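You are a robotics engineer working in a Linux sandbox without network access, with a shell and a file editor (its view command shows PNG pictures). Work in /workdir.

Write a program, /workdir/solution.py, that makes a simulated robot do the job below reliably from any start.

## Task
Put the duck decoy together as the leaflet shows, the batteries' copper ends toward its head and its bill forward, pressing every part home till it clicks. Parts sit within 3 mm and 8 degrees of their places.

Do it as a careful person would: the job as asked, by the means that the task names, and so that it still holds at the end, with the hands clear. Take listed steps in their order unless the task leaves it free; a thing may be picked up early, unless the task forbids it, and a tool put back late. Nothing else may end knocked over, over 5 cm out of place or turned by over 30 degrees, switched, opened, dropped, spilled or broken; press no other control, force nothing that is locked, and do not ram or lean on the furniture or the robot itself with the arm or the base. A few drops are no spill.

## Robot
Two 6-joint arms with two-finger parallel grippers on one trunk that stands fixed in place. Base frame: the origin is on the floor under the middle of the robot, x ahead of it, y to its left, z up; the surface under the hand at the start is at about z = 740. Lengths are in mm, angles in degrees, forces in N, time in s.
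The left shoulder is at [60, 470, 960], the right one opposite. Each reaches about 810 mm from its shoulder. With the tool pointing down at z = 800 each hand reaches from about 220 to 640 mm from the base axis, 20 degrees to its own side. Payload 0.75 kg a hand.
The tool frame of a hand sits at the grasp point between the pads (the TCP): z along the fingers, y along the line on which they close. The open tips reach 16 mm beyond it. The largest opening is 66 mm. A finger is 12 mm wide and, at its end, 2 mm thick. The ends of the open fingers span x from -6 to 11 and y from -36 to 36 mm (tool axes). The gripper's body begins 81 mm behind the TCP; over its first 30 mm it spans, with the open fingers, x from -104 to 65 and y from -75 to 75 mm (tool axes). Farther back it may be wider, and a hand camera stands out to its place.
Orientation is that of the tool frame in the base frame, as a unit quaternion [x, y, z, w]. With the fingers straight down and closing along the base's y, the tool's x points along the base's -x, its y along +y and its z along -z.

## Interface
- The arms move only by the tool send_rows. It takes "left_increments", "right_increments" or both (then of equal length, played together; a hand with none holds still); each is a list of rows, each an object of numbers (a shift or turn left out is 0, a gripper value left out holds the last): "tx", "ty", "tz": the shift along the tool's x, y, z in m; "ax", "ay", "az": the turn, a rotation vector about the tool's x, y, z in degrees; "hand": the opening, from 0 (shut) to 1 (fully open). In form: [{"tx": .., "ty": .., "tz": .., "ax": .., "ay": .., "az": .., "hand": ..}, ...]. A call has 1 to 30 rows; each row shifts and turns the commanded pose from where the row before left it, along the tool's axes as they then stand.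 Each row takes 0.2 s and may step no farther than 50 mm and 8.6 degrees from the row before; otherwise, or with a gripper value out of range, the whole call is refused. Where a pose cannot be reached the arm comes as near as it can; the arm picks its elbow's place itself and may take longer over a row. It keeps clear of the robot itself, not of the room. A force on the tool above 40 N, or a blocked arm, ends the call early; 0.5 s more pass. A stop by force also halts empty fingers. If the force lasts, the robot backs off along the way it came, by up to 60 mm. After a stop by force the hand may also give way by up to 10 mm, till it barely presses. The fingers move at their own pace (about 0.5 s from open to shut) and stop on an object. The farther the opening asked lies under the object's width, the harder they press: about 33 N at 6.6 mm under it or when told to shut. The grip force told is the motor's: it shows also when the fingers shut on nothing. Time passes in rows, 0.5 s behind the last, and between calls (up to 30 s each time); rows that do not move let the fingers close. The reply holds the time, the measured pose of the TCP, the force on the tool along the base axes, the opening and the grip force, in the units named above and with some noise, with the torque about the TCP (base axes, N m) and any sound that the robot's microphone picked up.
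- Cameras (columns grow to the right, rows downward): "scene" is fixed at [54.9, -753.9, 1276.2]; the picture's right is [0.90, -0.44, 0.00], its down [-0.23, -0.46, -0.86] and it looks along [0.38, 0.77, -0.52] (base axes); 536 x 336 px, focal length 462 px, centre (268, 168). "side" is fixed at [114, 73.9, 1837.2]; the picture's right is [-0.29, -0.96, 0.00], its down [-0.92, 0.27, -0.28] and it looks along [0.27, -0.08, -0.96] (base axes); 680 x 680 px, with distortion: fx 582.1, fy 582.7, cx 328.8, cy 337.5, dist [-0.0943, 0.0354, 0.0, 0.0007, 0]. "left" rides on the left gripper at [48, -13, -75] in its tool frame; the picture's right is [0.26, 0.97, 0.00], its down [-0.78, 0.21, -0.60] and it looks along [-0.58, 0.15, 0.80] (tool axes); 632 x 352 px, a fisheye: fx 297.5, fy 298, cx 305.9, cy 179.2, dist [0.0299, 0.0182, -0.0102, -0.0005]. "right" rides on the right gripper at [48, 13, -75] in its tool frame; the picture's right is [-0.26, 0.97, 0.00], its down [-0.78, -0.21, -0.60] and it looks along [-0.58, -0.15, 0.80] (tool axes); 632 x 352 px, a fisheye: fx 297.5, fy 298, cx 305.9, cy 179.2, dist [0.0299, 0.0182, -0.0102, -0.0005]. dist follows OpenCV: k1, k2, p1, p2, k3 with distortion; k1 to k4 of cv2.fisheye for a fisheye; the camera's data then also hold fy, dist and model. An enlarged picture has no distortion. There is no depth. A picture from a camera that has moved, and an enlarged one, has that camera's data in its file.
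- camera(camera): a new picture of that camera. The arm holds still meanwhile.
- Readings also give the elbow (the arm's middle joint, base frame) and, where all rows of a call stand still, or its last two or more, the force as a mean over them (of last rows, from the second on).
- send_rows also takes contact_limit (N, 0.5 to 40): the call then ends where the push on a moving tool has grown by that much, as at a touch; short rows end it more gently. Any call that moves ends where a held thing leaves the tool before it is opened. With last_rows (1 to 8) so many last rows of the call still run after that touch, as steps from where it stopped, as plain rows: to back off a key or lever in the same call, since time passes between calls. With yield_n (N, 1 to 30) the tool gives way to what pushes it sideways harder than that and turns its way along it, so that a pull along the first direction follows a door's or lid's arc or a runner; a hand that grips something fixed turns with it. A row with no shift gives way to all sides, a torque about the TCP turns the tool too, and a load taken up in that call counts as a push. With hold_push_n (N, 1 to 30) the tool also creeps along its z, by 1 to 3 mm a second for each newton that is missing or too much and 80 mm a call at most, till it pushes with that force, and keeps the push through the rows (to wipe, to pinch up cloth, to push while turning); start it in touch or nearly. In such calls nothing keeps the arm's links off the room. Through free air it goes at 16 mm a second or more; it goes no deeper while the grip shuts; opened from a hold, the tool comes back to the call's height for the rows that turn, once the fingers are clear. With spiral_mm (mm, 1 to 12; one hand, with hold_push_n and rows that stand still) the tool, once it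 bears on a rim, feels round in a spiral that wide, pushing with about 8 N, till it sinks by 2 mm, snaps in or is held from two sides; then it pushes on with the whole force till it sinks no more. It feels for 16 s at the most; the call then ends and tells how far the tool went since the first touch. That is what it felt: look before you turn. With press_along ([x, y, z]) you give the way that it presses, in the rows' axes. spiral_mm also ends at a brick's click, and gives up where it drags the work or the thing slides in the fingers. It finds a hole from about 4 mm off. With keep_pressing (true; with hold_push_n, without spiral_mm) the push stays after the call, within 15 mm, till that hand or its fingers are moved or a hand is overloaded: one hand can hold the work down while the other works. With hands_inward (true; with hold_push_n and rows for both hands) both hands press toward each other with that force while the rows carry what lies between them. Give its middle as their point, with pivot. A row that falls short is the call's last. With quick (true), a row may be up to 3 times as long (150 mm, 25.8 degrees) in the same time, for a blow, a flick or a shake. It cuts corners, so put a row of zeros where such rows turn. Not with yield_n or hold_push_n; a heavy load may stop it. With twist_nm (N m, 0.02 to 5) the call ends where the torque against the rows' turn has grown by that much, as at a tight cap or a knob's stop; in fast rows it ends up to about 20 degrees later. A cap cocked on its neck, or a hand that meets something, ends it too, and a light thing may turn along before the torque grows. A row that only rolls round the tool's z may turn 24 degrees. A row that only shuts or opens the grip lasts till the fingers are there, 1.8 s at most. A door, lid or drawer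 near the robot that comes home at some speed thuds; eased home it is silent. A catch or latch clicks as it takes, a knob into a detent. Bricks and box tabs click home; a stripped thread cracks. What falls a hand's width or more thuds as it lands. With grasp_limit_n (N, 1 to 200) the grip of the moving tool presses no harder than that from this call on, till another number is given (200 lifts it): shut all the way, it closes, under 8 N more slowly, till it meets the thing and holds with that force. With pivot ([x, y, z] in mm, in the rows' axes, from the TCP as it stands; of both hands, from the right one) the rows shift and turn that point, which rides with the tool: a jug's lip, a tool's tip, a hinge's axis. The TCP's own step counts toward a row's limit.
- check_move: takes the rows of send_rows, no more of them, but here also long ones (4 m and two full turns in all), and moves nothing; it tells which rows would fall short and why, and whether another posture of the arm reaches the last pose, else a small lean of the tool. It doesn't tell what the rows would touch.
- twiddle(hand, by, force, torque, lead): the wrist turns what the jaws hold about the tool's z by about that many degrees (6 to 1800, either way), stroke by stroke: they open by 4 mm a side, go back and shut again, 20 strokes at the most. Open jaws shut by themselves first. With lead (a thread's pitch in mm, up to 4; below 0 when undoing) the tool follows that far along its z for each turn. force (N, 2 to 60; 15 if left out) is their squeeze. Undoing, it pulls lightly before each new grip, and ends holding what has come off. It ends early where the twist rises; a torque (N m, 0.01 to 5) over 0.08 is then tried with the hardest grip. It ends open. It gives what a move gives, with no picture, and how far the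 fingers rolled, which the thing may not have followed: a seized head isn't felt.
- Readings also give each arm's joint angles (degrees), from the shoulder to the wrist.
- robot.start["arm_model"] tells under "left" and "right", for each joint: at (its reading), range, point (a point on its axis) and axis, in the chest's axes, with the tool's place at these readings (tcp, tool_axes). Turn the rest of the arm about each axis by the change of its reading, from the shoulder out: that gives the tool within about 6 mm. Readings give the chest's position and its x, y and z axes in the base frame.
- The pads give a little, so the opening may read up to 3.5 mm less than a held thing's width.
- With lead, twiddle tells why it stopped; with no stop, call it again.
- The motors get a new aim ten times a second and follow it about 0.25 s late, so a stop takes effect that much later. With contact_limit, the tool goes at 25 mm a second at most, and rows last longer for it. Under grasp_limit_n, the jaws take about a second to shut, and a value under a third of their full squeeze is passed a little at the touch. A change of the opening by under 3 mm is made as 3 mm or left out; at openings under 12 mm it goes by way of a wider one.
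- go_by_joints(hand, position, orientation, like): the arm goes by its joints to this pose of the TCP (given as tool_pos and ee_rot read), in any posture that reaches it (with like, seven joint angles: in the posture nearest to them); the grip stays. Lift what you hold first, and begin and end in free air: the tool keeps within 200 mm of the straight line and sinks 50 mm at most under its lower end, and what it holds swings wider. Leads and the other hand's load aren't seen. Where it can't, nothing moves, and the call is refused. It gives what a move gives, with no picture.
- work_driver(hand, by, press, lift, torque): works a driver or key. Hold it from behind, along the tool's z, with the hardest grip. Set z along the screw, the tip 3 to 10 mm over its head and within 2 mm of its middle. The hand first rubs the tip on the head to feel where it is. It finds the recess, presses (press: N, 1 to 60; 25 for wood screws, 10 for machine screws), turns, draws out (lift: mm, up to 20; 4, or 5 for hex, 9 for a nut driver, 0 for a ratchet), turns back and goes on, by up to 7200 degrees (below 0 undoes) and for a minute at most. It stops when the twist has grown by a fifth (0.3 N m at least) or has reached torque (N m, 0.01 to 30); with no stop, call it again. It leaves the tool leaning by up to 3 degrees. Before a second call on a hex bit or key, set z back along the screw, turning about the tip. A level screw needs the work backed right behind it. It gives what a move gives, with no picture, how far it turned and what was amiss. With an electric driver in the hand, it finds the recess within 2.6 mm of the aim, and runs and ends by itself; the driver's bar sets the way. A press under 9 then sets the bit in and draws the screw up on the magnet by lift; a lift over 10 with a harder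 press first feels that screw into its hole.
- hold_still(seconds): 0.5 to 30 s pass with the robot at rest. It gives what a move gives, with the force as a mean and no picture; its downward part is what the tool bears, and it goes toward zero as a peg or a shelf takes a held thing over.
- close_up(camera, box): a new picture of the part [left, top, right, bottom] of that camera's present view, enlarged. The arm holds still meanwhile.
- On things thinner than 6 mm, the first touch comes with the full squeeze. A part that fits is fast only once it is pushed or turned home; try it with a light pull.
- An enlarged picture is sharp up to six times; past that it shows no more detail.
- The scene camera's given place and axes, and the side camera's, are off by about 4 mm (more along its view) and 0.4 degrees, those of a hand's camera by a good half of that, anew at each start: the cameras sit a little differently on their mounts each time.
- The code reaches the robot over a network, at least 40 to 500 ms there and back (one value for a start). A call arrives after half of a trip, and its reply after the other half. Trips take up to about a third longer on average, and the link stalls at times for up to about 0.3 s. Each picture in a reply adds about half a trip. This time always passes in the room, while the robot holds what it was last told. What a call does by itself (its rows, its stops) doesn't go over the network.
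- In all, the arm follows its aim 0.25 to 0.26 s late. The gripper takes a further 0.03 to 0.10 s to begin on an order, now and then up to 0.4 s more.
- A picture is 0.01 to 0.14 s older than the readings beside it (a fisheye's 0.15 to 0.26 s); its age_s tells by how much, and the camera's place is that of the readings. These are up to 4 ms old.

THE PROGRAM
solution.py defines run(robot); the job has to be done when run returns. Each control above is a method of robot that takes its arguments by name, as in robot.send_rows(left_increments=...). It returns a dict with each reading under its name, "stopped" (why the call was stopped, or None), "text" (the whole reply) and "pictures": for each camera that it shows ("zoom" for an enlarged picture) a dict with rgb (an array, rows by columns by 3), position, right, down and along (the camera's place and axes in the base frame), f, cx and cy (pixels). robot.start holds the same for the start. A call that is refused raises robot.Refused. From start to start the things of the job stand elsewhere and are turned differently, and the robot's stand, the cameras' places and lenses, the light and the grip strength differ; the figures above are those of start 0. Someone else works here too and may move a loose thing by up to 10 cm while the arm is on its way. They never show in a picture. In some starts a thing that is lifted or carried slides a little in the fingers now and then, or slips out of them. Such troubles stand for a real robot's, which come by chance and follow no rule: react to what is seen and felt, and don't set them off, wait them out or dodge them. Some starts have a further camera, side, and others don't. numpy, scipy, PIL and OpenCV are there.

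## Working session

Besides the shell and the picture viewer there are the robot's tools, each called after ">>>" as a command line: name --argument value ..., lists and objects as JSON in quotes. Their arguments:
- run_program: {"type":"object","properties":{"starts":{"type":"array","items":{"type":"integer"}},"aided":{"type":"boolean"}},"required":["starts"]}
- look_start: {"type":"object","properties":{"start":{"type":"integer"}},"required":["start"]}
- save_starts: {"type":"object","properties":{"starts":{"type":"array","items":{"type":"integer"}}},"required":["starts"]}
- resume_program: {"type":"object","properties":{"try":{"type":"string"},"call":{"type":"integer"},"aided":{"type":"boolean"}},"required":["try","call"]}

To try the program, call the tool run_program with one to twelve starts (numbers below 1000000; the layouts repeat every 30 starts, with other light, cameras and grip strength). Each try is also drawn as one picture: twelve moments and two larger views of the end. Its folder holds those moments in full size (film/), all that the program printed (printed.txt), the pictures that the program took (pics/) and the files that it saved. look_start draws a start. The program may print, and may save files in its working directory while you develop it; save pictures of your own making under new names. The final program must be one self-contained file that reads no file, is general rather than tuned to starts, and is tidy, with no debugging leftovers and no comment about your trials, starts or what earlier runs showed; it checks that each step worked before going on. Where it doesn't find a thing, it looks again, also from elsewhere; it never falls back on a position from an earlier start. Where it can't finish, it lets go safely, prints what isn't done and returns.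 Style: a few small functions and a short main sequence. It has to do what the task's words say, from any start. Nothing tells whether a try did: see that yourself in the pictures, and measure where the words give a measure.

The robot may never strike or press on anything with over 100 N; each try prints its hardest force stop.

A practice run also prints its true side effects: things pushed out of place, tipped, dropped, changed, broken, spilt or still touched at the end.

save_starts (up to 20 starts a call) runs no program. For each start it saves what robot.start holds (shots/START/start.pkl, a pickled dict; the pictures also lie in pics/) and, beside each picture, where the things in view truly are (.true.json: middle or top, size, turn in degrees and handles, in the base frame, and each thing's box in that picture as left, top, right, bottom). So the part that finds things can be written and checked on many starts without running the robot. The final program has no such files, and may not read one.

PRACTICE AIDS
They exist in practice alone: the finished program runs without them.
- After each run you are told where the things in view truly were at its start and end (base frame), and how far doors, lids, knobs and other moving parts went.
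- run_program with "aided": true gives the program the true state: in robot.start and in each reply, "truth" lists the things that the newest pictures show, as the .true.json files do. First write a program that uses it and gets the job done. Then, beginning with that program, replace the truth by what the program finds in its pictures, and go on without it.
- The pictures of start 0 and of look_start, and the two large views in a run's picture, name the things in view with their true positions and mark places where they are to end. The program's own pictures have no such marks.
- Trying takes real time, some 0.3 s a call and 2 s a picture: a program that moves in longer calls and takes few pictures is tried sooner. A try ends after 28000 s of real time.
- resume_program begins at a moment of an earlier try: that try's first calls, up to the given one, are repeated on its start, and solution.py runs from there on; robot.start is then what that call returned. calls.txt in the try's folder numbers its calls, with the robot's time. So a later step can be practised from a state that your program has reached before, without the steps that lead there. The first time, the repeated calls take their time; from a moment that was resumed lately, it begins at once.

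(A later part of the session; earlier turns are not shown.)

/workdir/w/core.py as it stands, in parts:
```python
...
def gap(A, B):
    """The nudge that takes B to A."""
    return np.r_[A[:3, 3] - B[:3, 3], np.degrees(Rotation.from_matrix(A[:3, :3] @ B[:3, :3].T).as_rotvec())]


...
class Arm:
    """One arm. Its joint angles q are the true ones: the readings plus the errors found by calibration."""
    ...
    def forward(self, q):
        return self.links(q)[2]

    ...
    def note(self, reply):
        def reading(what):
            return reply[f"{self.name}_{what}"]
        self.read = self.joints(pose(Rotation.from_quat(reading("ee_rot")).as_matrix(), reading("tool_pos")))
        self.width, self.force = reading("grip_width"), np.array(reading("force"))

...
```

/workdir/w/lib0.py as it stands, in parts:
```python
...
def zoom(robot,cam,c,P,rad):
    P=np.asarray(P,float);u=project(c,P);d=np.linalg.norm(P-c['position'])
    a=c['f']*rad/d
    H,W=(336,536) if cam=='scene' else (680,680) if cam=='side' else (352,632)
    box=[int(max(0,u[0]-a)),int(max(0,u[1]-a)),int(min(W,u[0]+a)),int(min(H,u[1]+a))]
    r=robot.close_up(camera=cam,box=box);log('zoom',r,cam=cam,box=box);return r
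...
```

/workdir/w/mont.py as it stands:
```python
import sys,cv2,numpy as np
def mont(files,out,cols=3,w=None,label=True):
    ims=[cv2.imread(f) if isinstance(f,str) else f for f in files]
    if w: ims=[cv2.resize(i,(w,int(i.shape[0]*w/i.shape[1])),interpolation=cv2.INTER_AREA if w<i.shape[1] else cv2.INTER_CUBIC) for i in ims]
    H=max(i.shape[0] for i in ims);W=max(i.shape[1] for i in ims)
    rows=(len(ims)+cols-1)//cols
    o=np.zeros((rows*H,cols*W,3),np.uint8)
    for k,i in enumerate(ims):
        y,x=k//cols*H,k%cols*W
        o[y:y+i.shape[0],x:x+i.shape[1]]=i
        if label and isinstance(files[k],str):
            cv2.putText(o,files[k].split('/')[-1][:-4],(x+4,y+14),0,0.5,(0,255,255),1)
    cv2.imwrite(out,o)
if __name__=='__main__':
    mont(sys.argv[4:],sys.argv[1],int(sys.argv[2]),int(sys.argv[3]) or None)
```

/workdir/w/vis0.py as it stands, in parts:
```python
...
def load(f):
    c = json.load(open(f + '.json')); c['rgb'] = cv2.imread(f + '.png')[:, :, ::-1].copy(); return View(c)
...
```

>>> resume_program --try "013_start0" --call 56 --aided true

```text
start 0: the program ran to its end; ended at 191 s after 54 calls; force stops 0; side effects: none; picture: runs/016_start0/film.png
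truly, at the start (base frame, mm): decoy battery middle [491.0, -312.0, 753.0], turned -63.0 degrees; decoy battery middle [526.0, -184.0, 753.0], turned 171.0 degrees; remote receiver middle [406.0, 260.0, 747.0], turned 93.0 degrees; battery hatch middle [474.0, 384.0, 752.0], turned 102.0 degrees; duck head middle [422.0, -176.0, 759.0], turned 92.0 degrees; decoy wing middle [316.0, 240.0, 759.0], turned 0.0 degrees; decoy wing middle [316.0, -250.0, 759.0], turned -180.0 degrees
truly, at the end (base frame, mm): decoy battery middle [491.0, -312.0, 753.0], turned -63.0 degrees; decoy battery middle [526.0, -184.0, 753.0], turned 171.0 degrees; remote receiver middle [406.0, 260.0, 747.0], turned 93.0 degrees; battery hatch middle [474.0, 384.0, 752.0], turned 102.0 degrees; duck head middle [422.0, -176.0, 759.0], turned 92.0 degrees; decoy wing middle [316.0, 240.0, 759.0], turned 0.0 degrees; decoy wing middle [460.0, -187.0, 824.0], turned -180.0 degrees; duck decoy leaflet middle [697.0, -87.0, 873.0], turned -83.0 degrees; scrap tray middle [423.0, 633.0, 755.0], turned -90.0 degrees
  grasp right [ 0. 20.  6. -0.  0. 90.] margin 18 [8.  8.  7.9 8. ]
  relook wing [ 4.7 -1.4 -0.9 -0.   0.5 -0.4] 1.00
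  relook wing [-0.1  0.   0.4  0.1  0.   0. ] 0.99
  at grasp [ 0.4  0.3 -0.2 -0.2 -0.1  0.4]
  width 14.5
  in hand [ 0.8  0.5 -0.7  1.4  0.4 -0.2] 1.00
  in hand [ 0.  -0.1  0.1  0.  -0.   0. ] 1.00
  duck [-0.5 -0.1 -0.1 -0.1  0.   0. ] 0.65
  hover [-0.2 -0.   0.5  0.1  0.1 -0.2]
  duck [-0.4  0.1  0.2 -0.1  0.   0.1] 0.85
STATE s1 call 90
19 t 170.6 off [  1.  -19.1   0.2   0.   -0.4  -0.2] F [-2.9 -3.5 -0.1] w 14.5 e [-0.1  0.4  0.9 -0.1 -0.5  0.2] None 
16 t 171.5 off [  0.5 -16.    0.8   0.2  -0.2  -0. ] F [-3.4 -3.3 -0.4] w 14.5 e [-0.1  0.3  0.9 -0.2 -0.5 -0.1] None 
13 t 172.4 off [  0.6 -14.9  -0.7   0.    0.1  -0. ] F [-3.6 -3.4  0. ] w 14.5 e [-0.3  0.4  1.  -0.1 -0.3 -0.4] None 
10 t 173.4 off [  0.4 -10.8  -0.2   0.2  -0.    0.1] F [-3.5 -3.2  0.4] w 14.5 e [-0.3  0.4  1.  -0.  -0.5 -0.4] None 
7 t 174.3 off [ 0.4 -7.4 -0.6  0.2  0.1  0.1] F [-3.1 -3.3 -0.5] w 14.5 e [-0.3  0.5  0.9  0.1 -0.5 -0.5] None 
4 t 175.2 off [ 0.4 -4.6 -0.4  0.2  0.1  0.1] F [-6.3 -4.6  0. ] w 14.5 e [-0.3  0.4  1.   0.4 -0.5 -0.5] None 
2 t 176.1 off [ 0.6 -3.2 -0.6  0.2 -0.   0.1] F [-3.6 -4.2 -1.2] w 14.5 e [-0.3  0.3  1.2  0.3 -0.6 -0.5] None 
0 t 177.0 off [ 0.5 -1.3 -0.6  0.2 -0.   0.1] F [-5.2 -5.6 -0.3] w 14.5 e [-0.3  0.3  1.2  0.3 -0.6 -0.5] None 
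-2 t 177.9 off [ 0.6 -1.  -0.7 -0.2  0.3 -0.1] F [-8.5 -8.7  3.2] w 14.5 e [-0.4  0.4  1.   0.2 -0.1 -0.4] None 
-4 t 178.8 off [ 0.6 -1.  -0.8 -0.4  0.4 -0.2] F [ -9.2 -10.9   2.8] w 14.5 e [-0.5  0.3  1.2  0.1  0.  -0.3] None 
-7 t 179.8 off [ 0.7 -0.9 -1.  -0.7  0.5 -0.2] F [-10.6 -13.9   4.2] w 14.5 e [-0.7  0.1  1.6  0.   0.2 -0.5] None 
-10 t 180.7 off [ 0.9 -0.6 -1.1 -1.1  0.8 -0.2] F [-15.1 -19.1   4.8] w 14.5 e [-0.9  0.1  1.7 -0.1  0.6 -0.6] None 
-14 t 181.8 off [ 1.1 -0.3 -1.4 -1.8  1.1 -0.4] F [-17.2 -23.8   8.1] w 14.7 e [-1.1  0.1  1.7 -0.7  1.3 -0.6] None 
-18 t 182.9 off [ 0.6  4.5 -4.9 -2.2  1.5 -0.5] F [-17.2 -23.4   6.2] w 13.3 e [-1.   0.9  0.8 -0.7  2.3 -0.4] None heard: snap
  in hand [-0.4  2.1 -1.9 -1.7  3.2  4.1] 0.64
[([316.0, 240.0, 759.0], 0.0, 90), ([460.0, -187.0, 824.0], -180.0, 90)]
STATE s2 call 105
  relook wing [ -3.9 -15.6  -1.3  -7.8   4.7   3.2] 0.68
[([316.0, 240.0, 759.0], 0.0, 90), ([460.0, -187.0, 824.0], -180.0, 90)]
calls 110 real 55 s robot 190.8
```

```bash
cd /workdir; cat $(ls -d runs/* | tail -1)/printed.txt; ls $(ls -d runs/* | tail -1)/pics
```

```text
  grasp right [ 0. 20.  6. -0.  0. 90.] margin 18 [8.  8.  7.9 8. ]
  relook wing [ 4.7 -1.4 -0.9 -0.   0.5 -0.4] 1.00
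  relook wing [-0.1  0.   0.4  0.1  0.   0. ] 0.99
  at grasp [ 0.4  0.3 -0.2 -0.2 -0.1  0.4]
  width 14.5
  in hand [ 0.8  0.5 -0.7  1.4  0.4 -0.2] 1.00
  in hand [ 0.  -0.1  0.1  0.  -0.   0. ] 1.00
  duck [-0.5 -0.1 -0.1 -0.1  0.   0. ] 0.65
  hover [-0.2 -0.   0.5  0.1  0.1 -0.2]
  duck [-0.4  0.1  0.2 -0.1  0.   0.1] 0.85
STATE s1 call 90
19 t 170.6 off [  1.  -19.1   0.2   0.   -0.4  -0.2] F [-2.9 -3.5 -0.1] w 14.5 e [-0.1  0.4  0.9 -0.1 -0.5  0.2] None 
16 t 171.5 off [  0.5 -16.    0.8   0.2  -0.2  -0. ] F [-3.4 -3.3 -0.4] w 14.5 e [-0.1  0.3  0.9 -0.2 -0.5 -0.1] None 
13 t 172.4 off [  0.6 -14.9  -0.7   0.    0.1  -0. ] F [-3.6 -3.4  0. ] w 14.5 e [-0.3  0.4  1.  -0.1 -0.3 -0.4] None 
10 t 173.4 off [  0.4 -10.8  -0.2   0.2  -0.    0.1] F [-3.5 -3.2  0.4] w 14.5 e [-0.3  0.4  1.  -0.  -0.5 -0.4] None 
7 t 174.3 off [ 0.4 -7.4 -0.6  0.2  0.1  0.1] F [-3.1 -3.3 -0.5] w 14.5 e [-0.3  0.5  0.9  0.1 -0.5 -0.5] None 
4 t 175.2 off [ 0.4 -4.6 -0.4  0.2  0.1  0.1] F [-6.3 -4.6  0. ] w 14.5 e [-0.3  0.4  1.   0.4 -0.5 -0.5] None 
2 t 176.1 off [ 0.6 -3.2 -0.6  0.2 -0.   0.1] F [-3.6 -4.2 -1.2] w 14.5 e [-0.3  0.3  1.2  0.3 -0.6 -0.5] None 
0 t 177.0 off [ 0.5 -1.3 -0.6  0.2 -0.   0.1] F [-5.2 -5.6 -0.3] w 14.5 e [-0.3  0.3  1.2  0.3 -0.6 -0.5] None 
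-2 t 177.9 off [ 0.6 -1.  -0.7 -0.2  0.3 -0.1] F [-8.5 -8.7  3.2] w 14.5 e [-0.4  0.4  1.   0.2 -0.1 -0.4] None 
-4 t 178.8 off [ 0.6 -1.  -0.8 -0.4  0.4 -0.2] F [ -9.2 -10.9   2.8] w 14.5 e [-0.5  0.3  1.2  0.1  0.  -0.3] None 
-7 t 179.8 off [ 0.7 -0.9 -1.  -0.7  0.5 -0.2] F [-10.6 -13.9   4.2] w 14.5 e [-0.7  0.1  1.6  0.   0.2 -0.5] None 
-10 t 180.7 off [ 0.9 -0.6 -1.1 -1.1  0.8 -0.2] F [-15.1 -19.1   4.8] w 14.5 e [-0.9  0.1  1.7 -0.1  0.6 -0.6] None 
-14 t 181.8 off [ 1.1 -0.3 -1.4 -1.8  1.1 -0.4] F [-17.2 -23.8   8.1] w 14.7 e [-1.1  0.1  1.7 -0.7  1.3 -0.6] None 
-18 t 182.9 off [ 0.6  4.5 -4.9 -2.2  1.5 -0.5] F [-17.2 -23.4   6.2] w 13.3 e [-1.   0.9  0.8 -0.7  2.3 -0.4] None heard: snap
  in hand [-0.4  2.1 -1.9 -1.7  3.2  4.1] 0.64
[([316.0, 240.0, 759.0], 0.0, 90), ([460.0, -187.0, 824.0], -180.0, 90)]
STATE s2 call 105
  relook wing [ -3.9 -15.6  -1.3  -7.8   4.7   3.2] 0.68
[([316.0, 240.0, 759.0], 0.0, 90), ([460.0, -187.0, 824.0], -180.0, 90)]
calls 110 real 55 s robot 190.8
073_zoom.json
073_zoom.png
074_left.json
074_left.png
075_right.json
075_right.png
076_zoom.json
076_zoom.png
082_zoom.json
082_zoom.png
087_zoom.json
087_zoom.png
098_zoom.json
098_zoom.png
102_zoom.json
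102_zoom.png
103_zoom.json
103_zoom.png
112_zoom.json
112_zoom.png
128_zoom.json
128_zoom.png
134_zoom.json
134_zoom.png
```

```bash
cd /workdir; python3 w/mont.py w/a.png 2 800 runs/016_start0/pics/076_zoom.png runs/016_start0/pics/128_zoom.png runs/016_start0/pics/134_zoom.png runs/016_start0/pics/112_zoom.png
```

```text
(no output)
```

View /workdir/w/a.png

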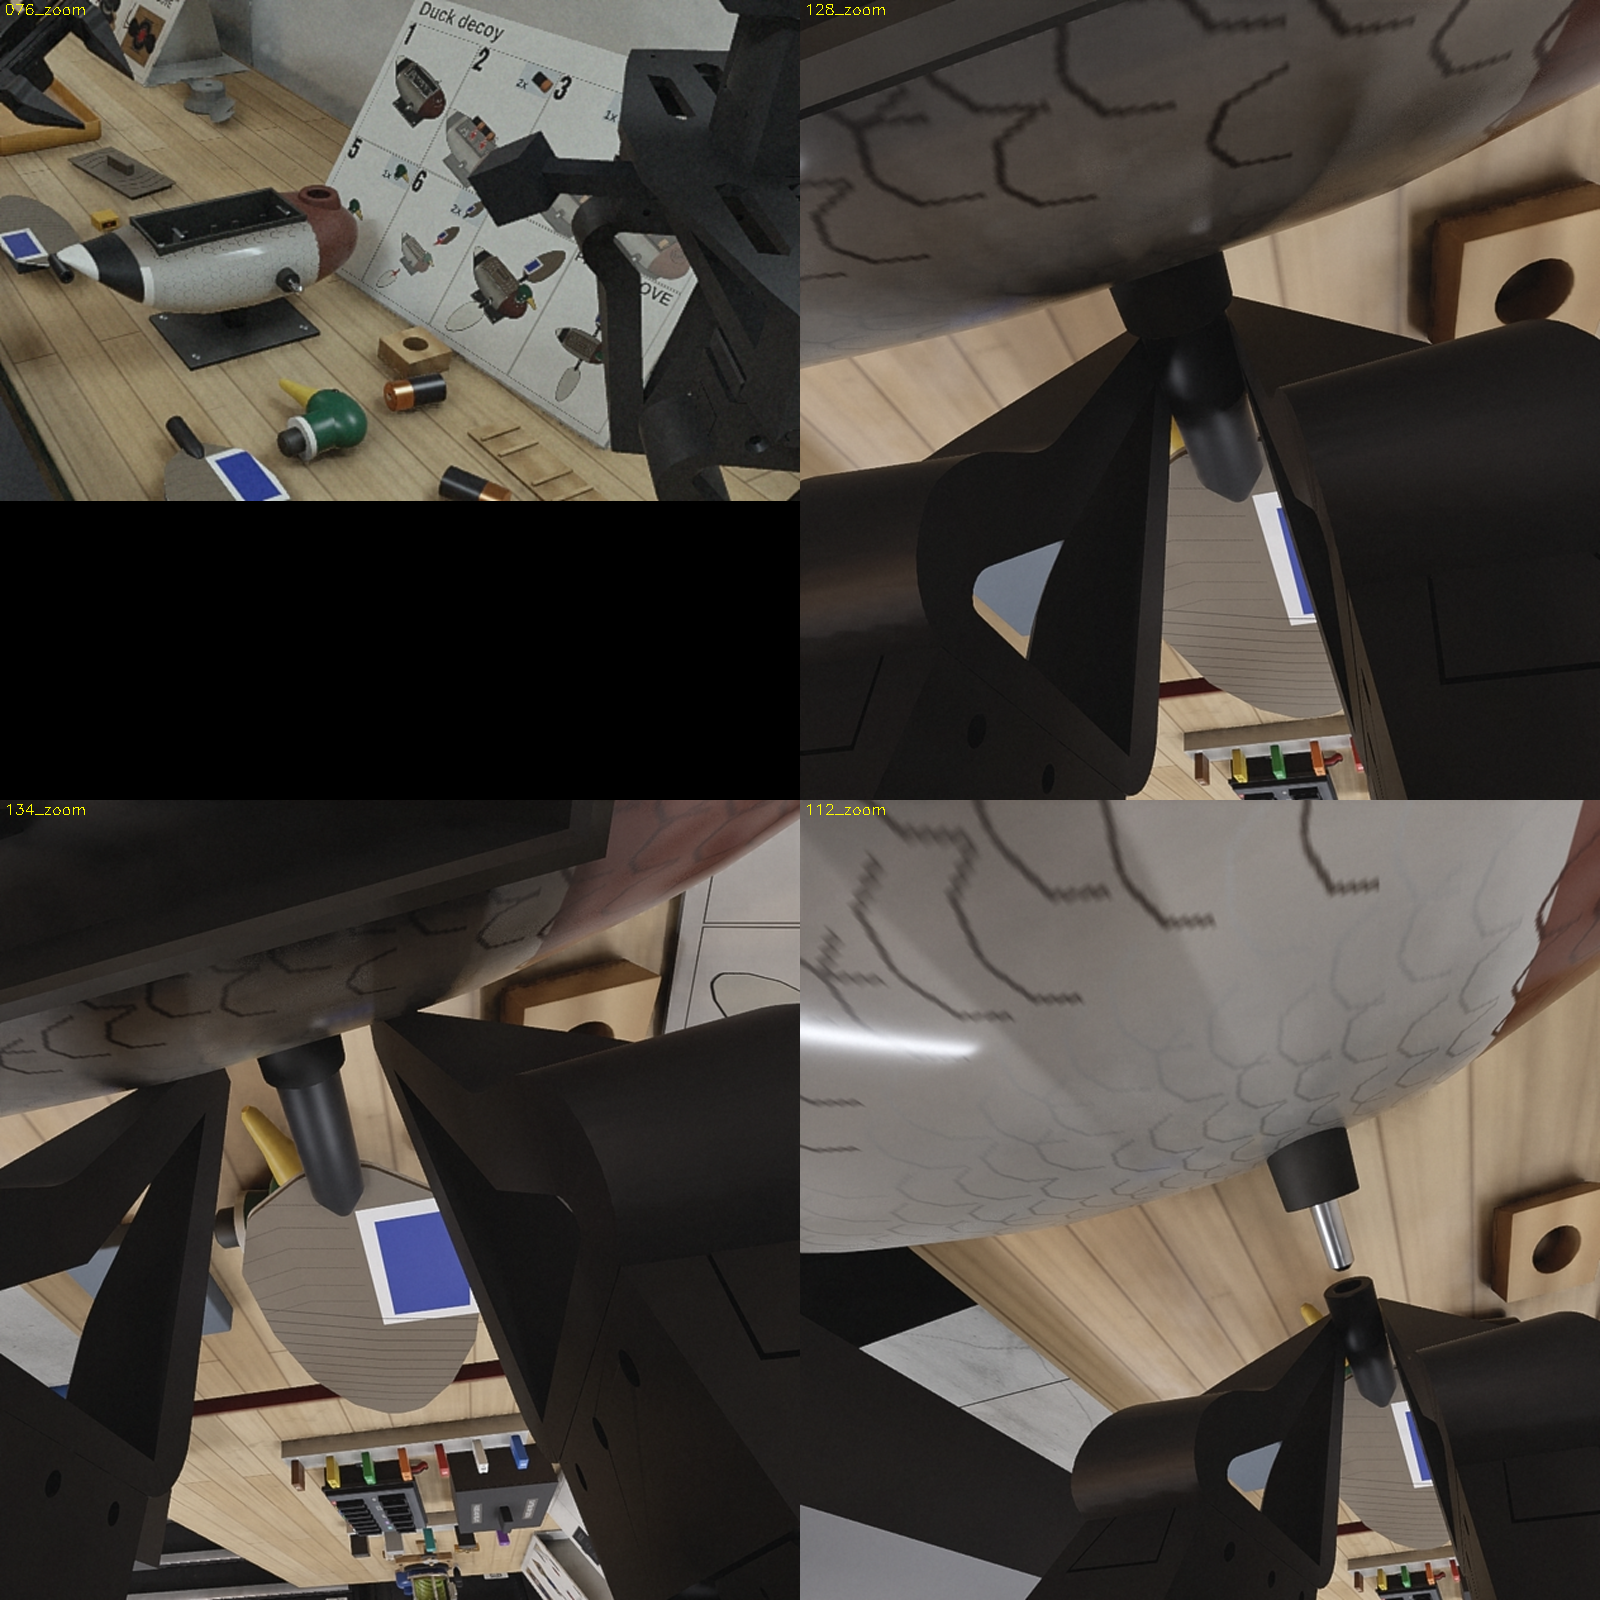

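View /workdir/runs/016_start0/film.png

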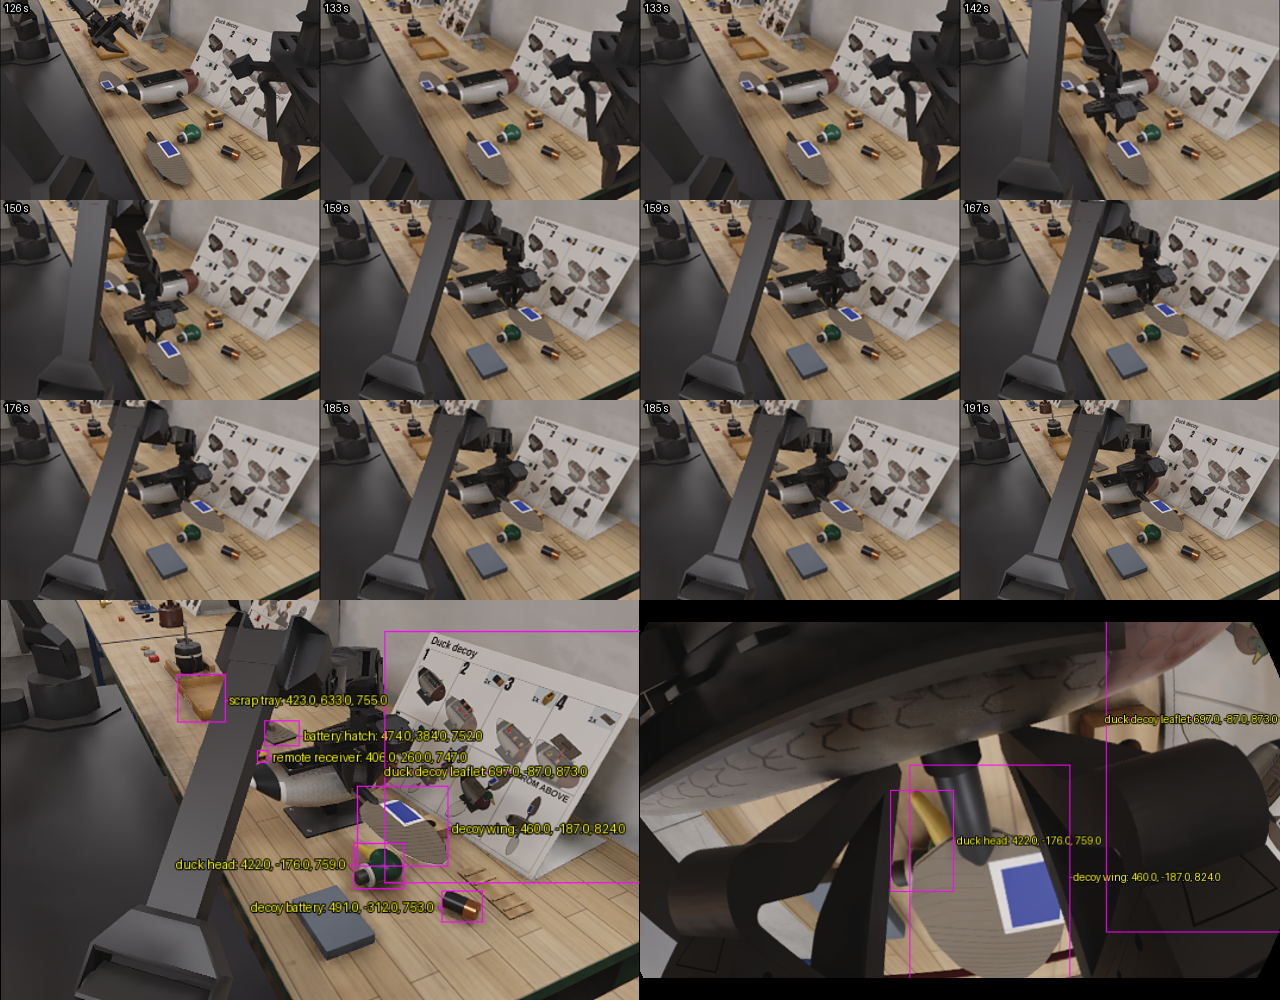

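```bash
cd /workdir/w && cat > st1.py <<'E'
from dv import *
import sys,re
a=Arm(R,'right')
def jac(a,q):
    T=a.forward(q);return np.array([gap(a.forward(q+d*.01),T)*100 for d in np.eye(6)]).T
for run in sys.argv[1:]:
    L=pickle.load(open('/workdir/runs/%s/log.pkl'%run,'rb'))
    for l in open('/workdir/runs/%s/printed.txt'%run):
        m=re.match(r'(\S+) t (\S+) .* e \[(.*?)\]',l)
        if not m: continue
        d=[d for d in L if d.get('time_s')==float(m[2])][0];e=np.array(m[3].split(),float)
        a.note(d);J=jac(a,a.read)
        W=np.r_[d['right_force'],d['right_torque']]
        Jsi=np.vstack([J[:3]/1000*57.3,J[3:]])
        print(m[1],W[:3],'tau',Jsi.T@W,'e',e)
E
python3 st1.py 016_start0
```

```text
19 [-2.9 -3.5 -0.1] tau [-0.38  0.53  1.29 -0.09  0.79  0.  ] e [-0.1  0.4  0.9 -0.1 -0.5  0.2]
16 [-3.4 -3.3 -0.4] tau [-0.09  0.74  1.46 -0.05  0.86 -0.02] e [-0.1  0.3  0.9 -0.2 -0.5 -0.1]
13 [-3.6 -3.4  0. ] tau [-0.08  0.56  1.4  -0.02  0.9   0.  ] e [-0.3  0.4  1.  -0.1 -0.3 -0.4]
10 [-3.5 -3.2  0.4] tau [-0.02  0.31  1.21  0.02  0.86  0.  ] e [-0.3  0.4  1.  -0.  -0.5 -0.4]
7 [-3.1 -3.3 -0.5] tau [-0.21  0.8   1.42 -0.02  0.84  0.02] e [-0.3  0.5  0.9  0.1 -0.5 -0.5]
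4 [-6.3 -4.6  0. ] tau [0.47 0.94 2.21 0.19 1.48 0.  ] e [-0.3  0.4  1.   0.4 -0.5 -0.5]
2 [-3.6 -4.2 -1.2] tau [-0.31  1.28  1.87 -0.1   1.01 -0.05] e [-0.3  0.3  1.2  0.3 -0.6 -0.5]
0 [-5.2 -5.6 -0.3] tau [-0.29  1.11  2.26 -0.02  1.47 -0.03] e [-0.3  0.3  1.2  0.3 -0.6 -0.5]
-2 [-8.5 -8.7  3.2] tau [-0.32 -0.3   2.48  0.02  2.29 -0.02] e [-0.4  0.4  1.   0.2 -0.1 -0.4]
-4 [ -9.2 -10.9   2.8] tau [-0.95  0.21  3.19 -0.19  2.72 -0.01] e [-0.5  0.3  1.2  0.1  0.  -0.3]
-7 [-10.6 -13.9   4.2] tau [-1.6  -0.13  3.68 -0.44  3.36 -0.05] e [-0.7  0.1  1.6  0.   0.2 -0.5]
-10 [-15.1 -19.1   4.8] tau [-2.02  0.48  5.49 -0.61  4.79 -0.04] e [-0.9  0.1  1.7 -0.1  0.6 -0.6]
-14 [-17.2 -23.8   8.1] tau [-3.08 -0.66  5.88 -1.03  5.81 -0.09] e [-1.1  0.1  1.7 -0.7  1.3 -0.6]
-18 [-17.2 -23.4   6.2] tau [-2.91  0.51  6.33 -0.95  5.86 -0.  ] e [-1.   0.9  0.8 -0.7  2.3 -0.4]
```

```bash
cd /workdir; python3 -c "
import cv2,glob
for f in sorted(glob.glob('runs/015_start0/pics/*zoom.png')): print(f,cv2.imread(f).shape)"; python3 w/mont.py w/a.png 3 530 runs/013_start0/pics/007_zoom.png runs/013_start0/pics/012_zoom.png runs/013_start0/pics/020_zoom.png runs/013_start0/pics/028_zoom.png $(ls runs/015_start0/pics/*zoom.png | tail -3 | head -2)
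```

```text
runs/015_start0/pics/073_zoom.png (632, 632, 3)
runs/015_start0/pics/082_zoom.png (632, 632, 3)
runs/015_start0/pics/092_zoom.png (632, 632, 3)
runs/015_start0/pics/106_zoom.png (632, 632, 3)
runs/015_start0/pics/109_zoom.png (632, 632, 3)
runs/015_start0/pics/110_zoom.png (632, 632, 3)
runs/015_start0/pics/113_zoom.png (632, 632, 3)
runs/015_start0/pics/129_zoom.png (632, 632, 3)
```

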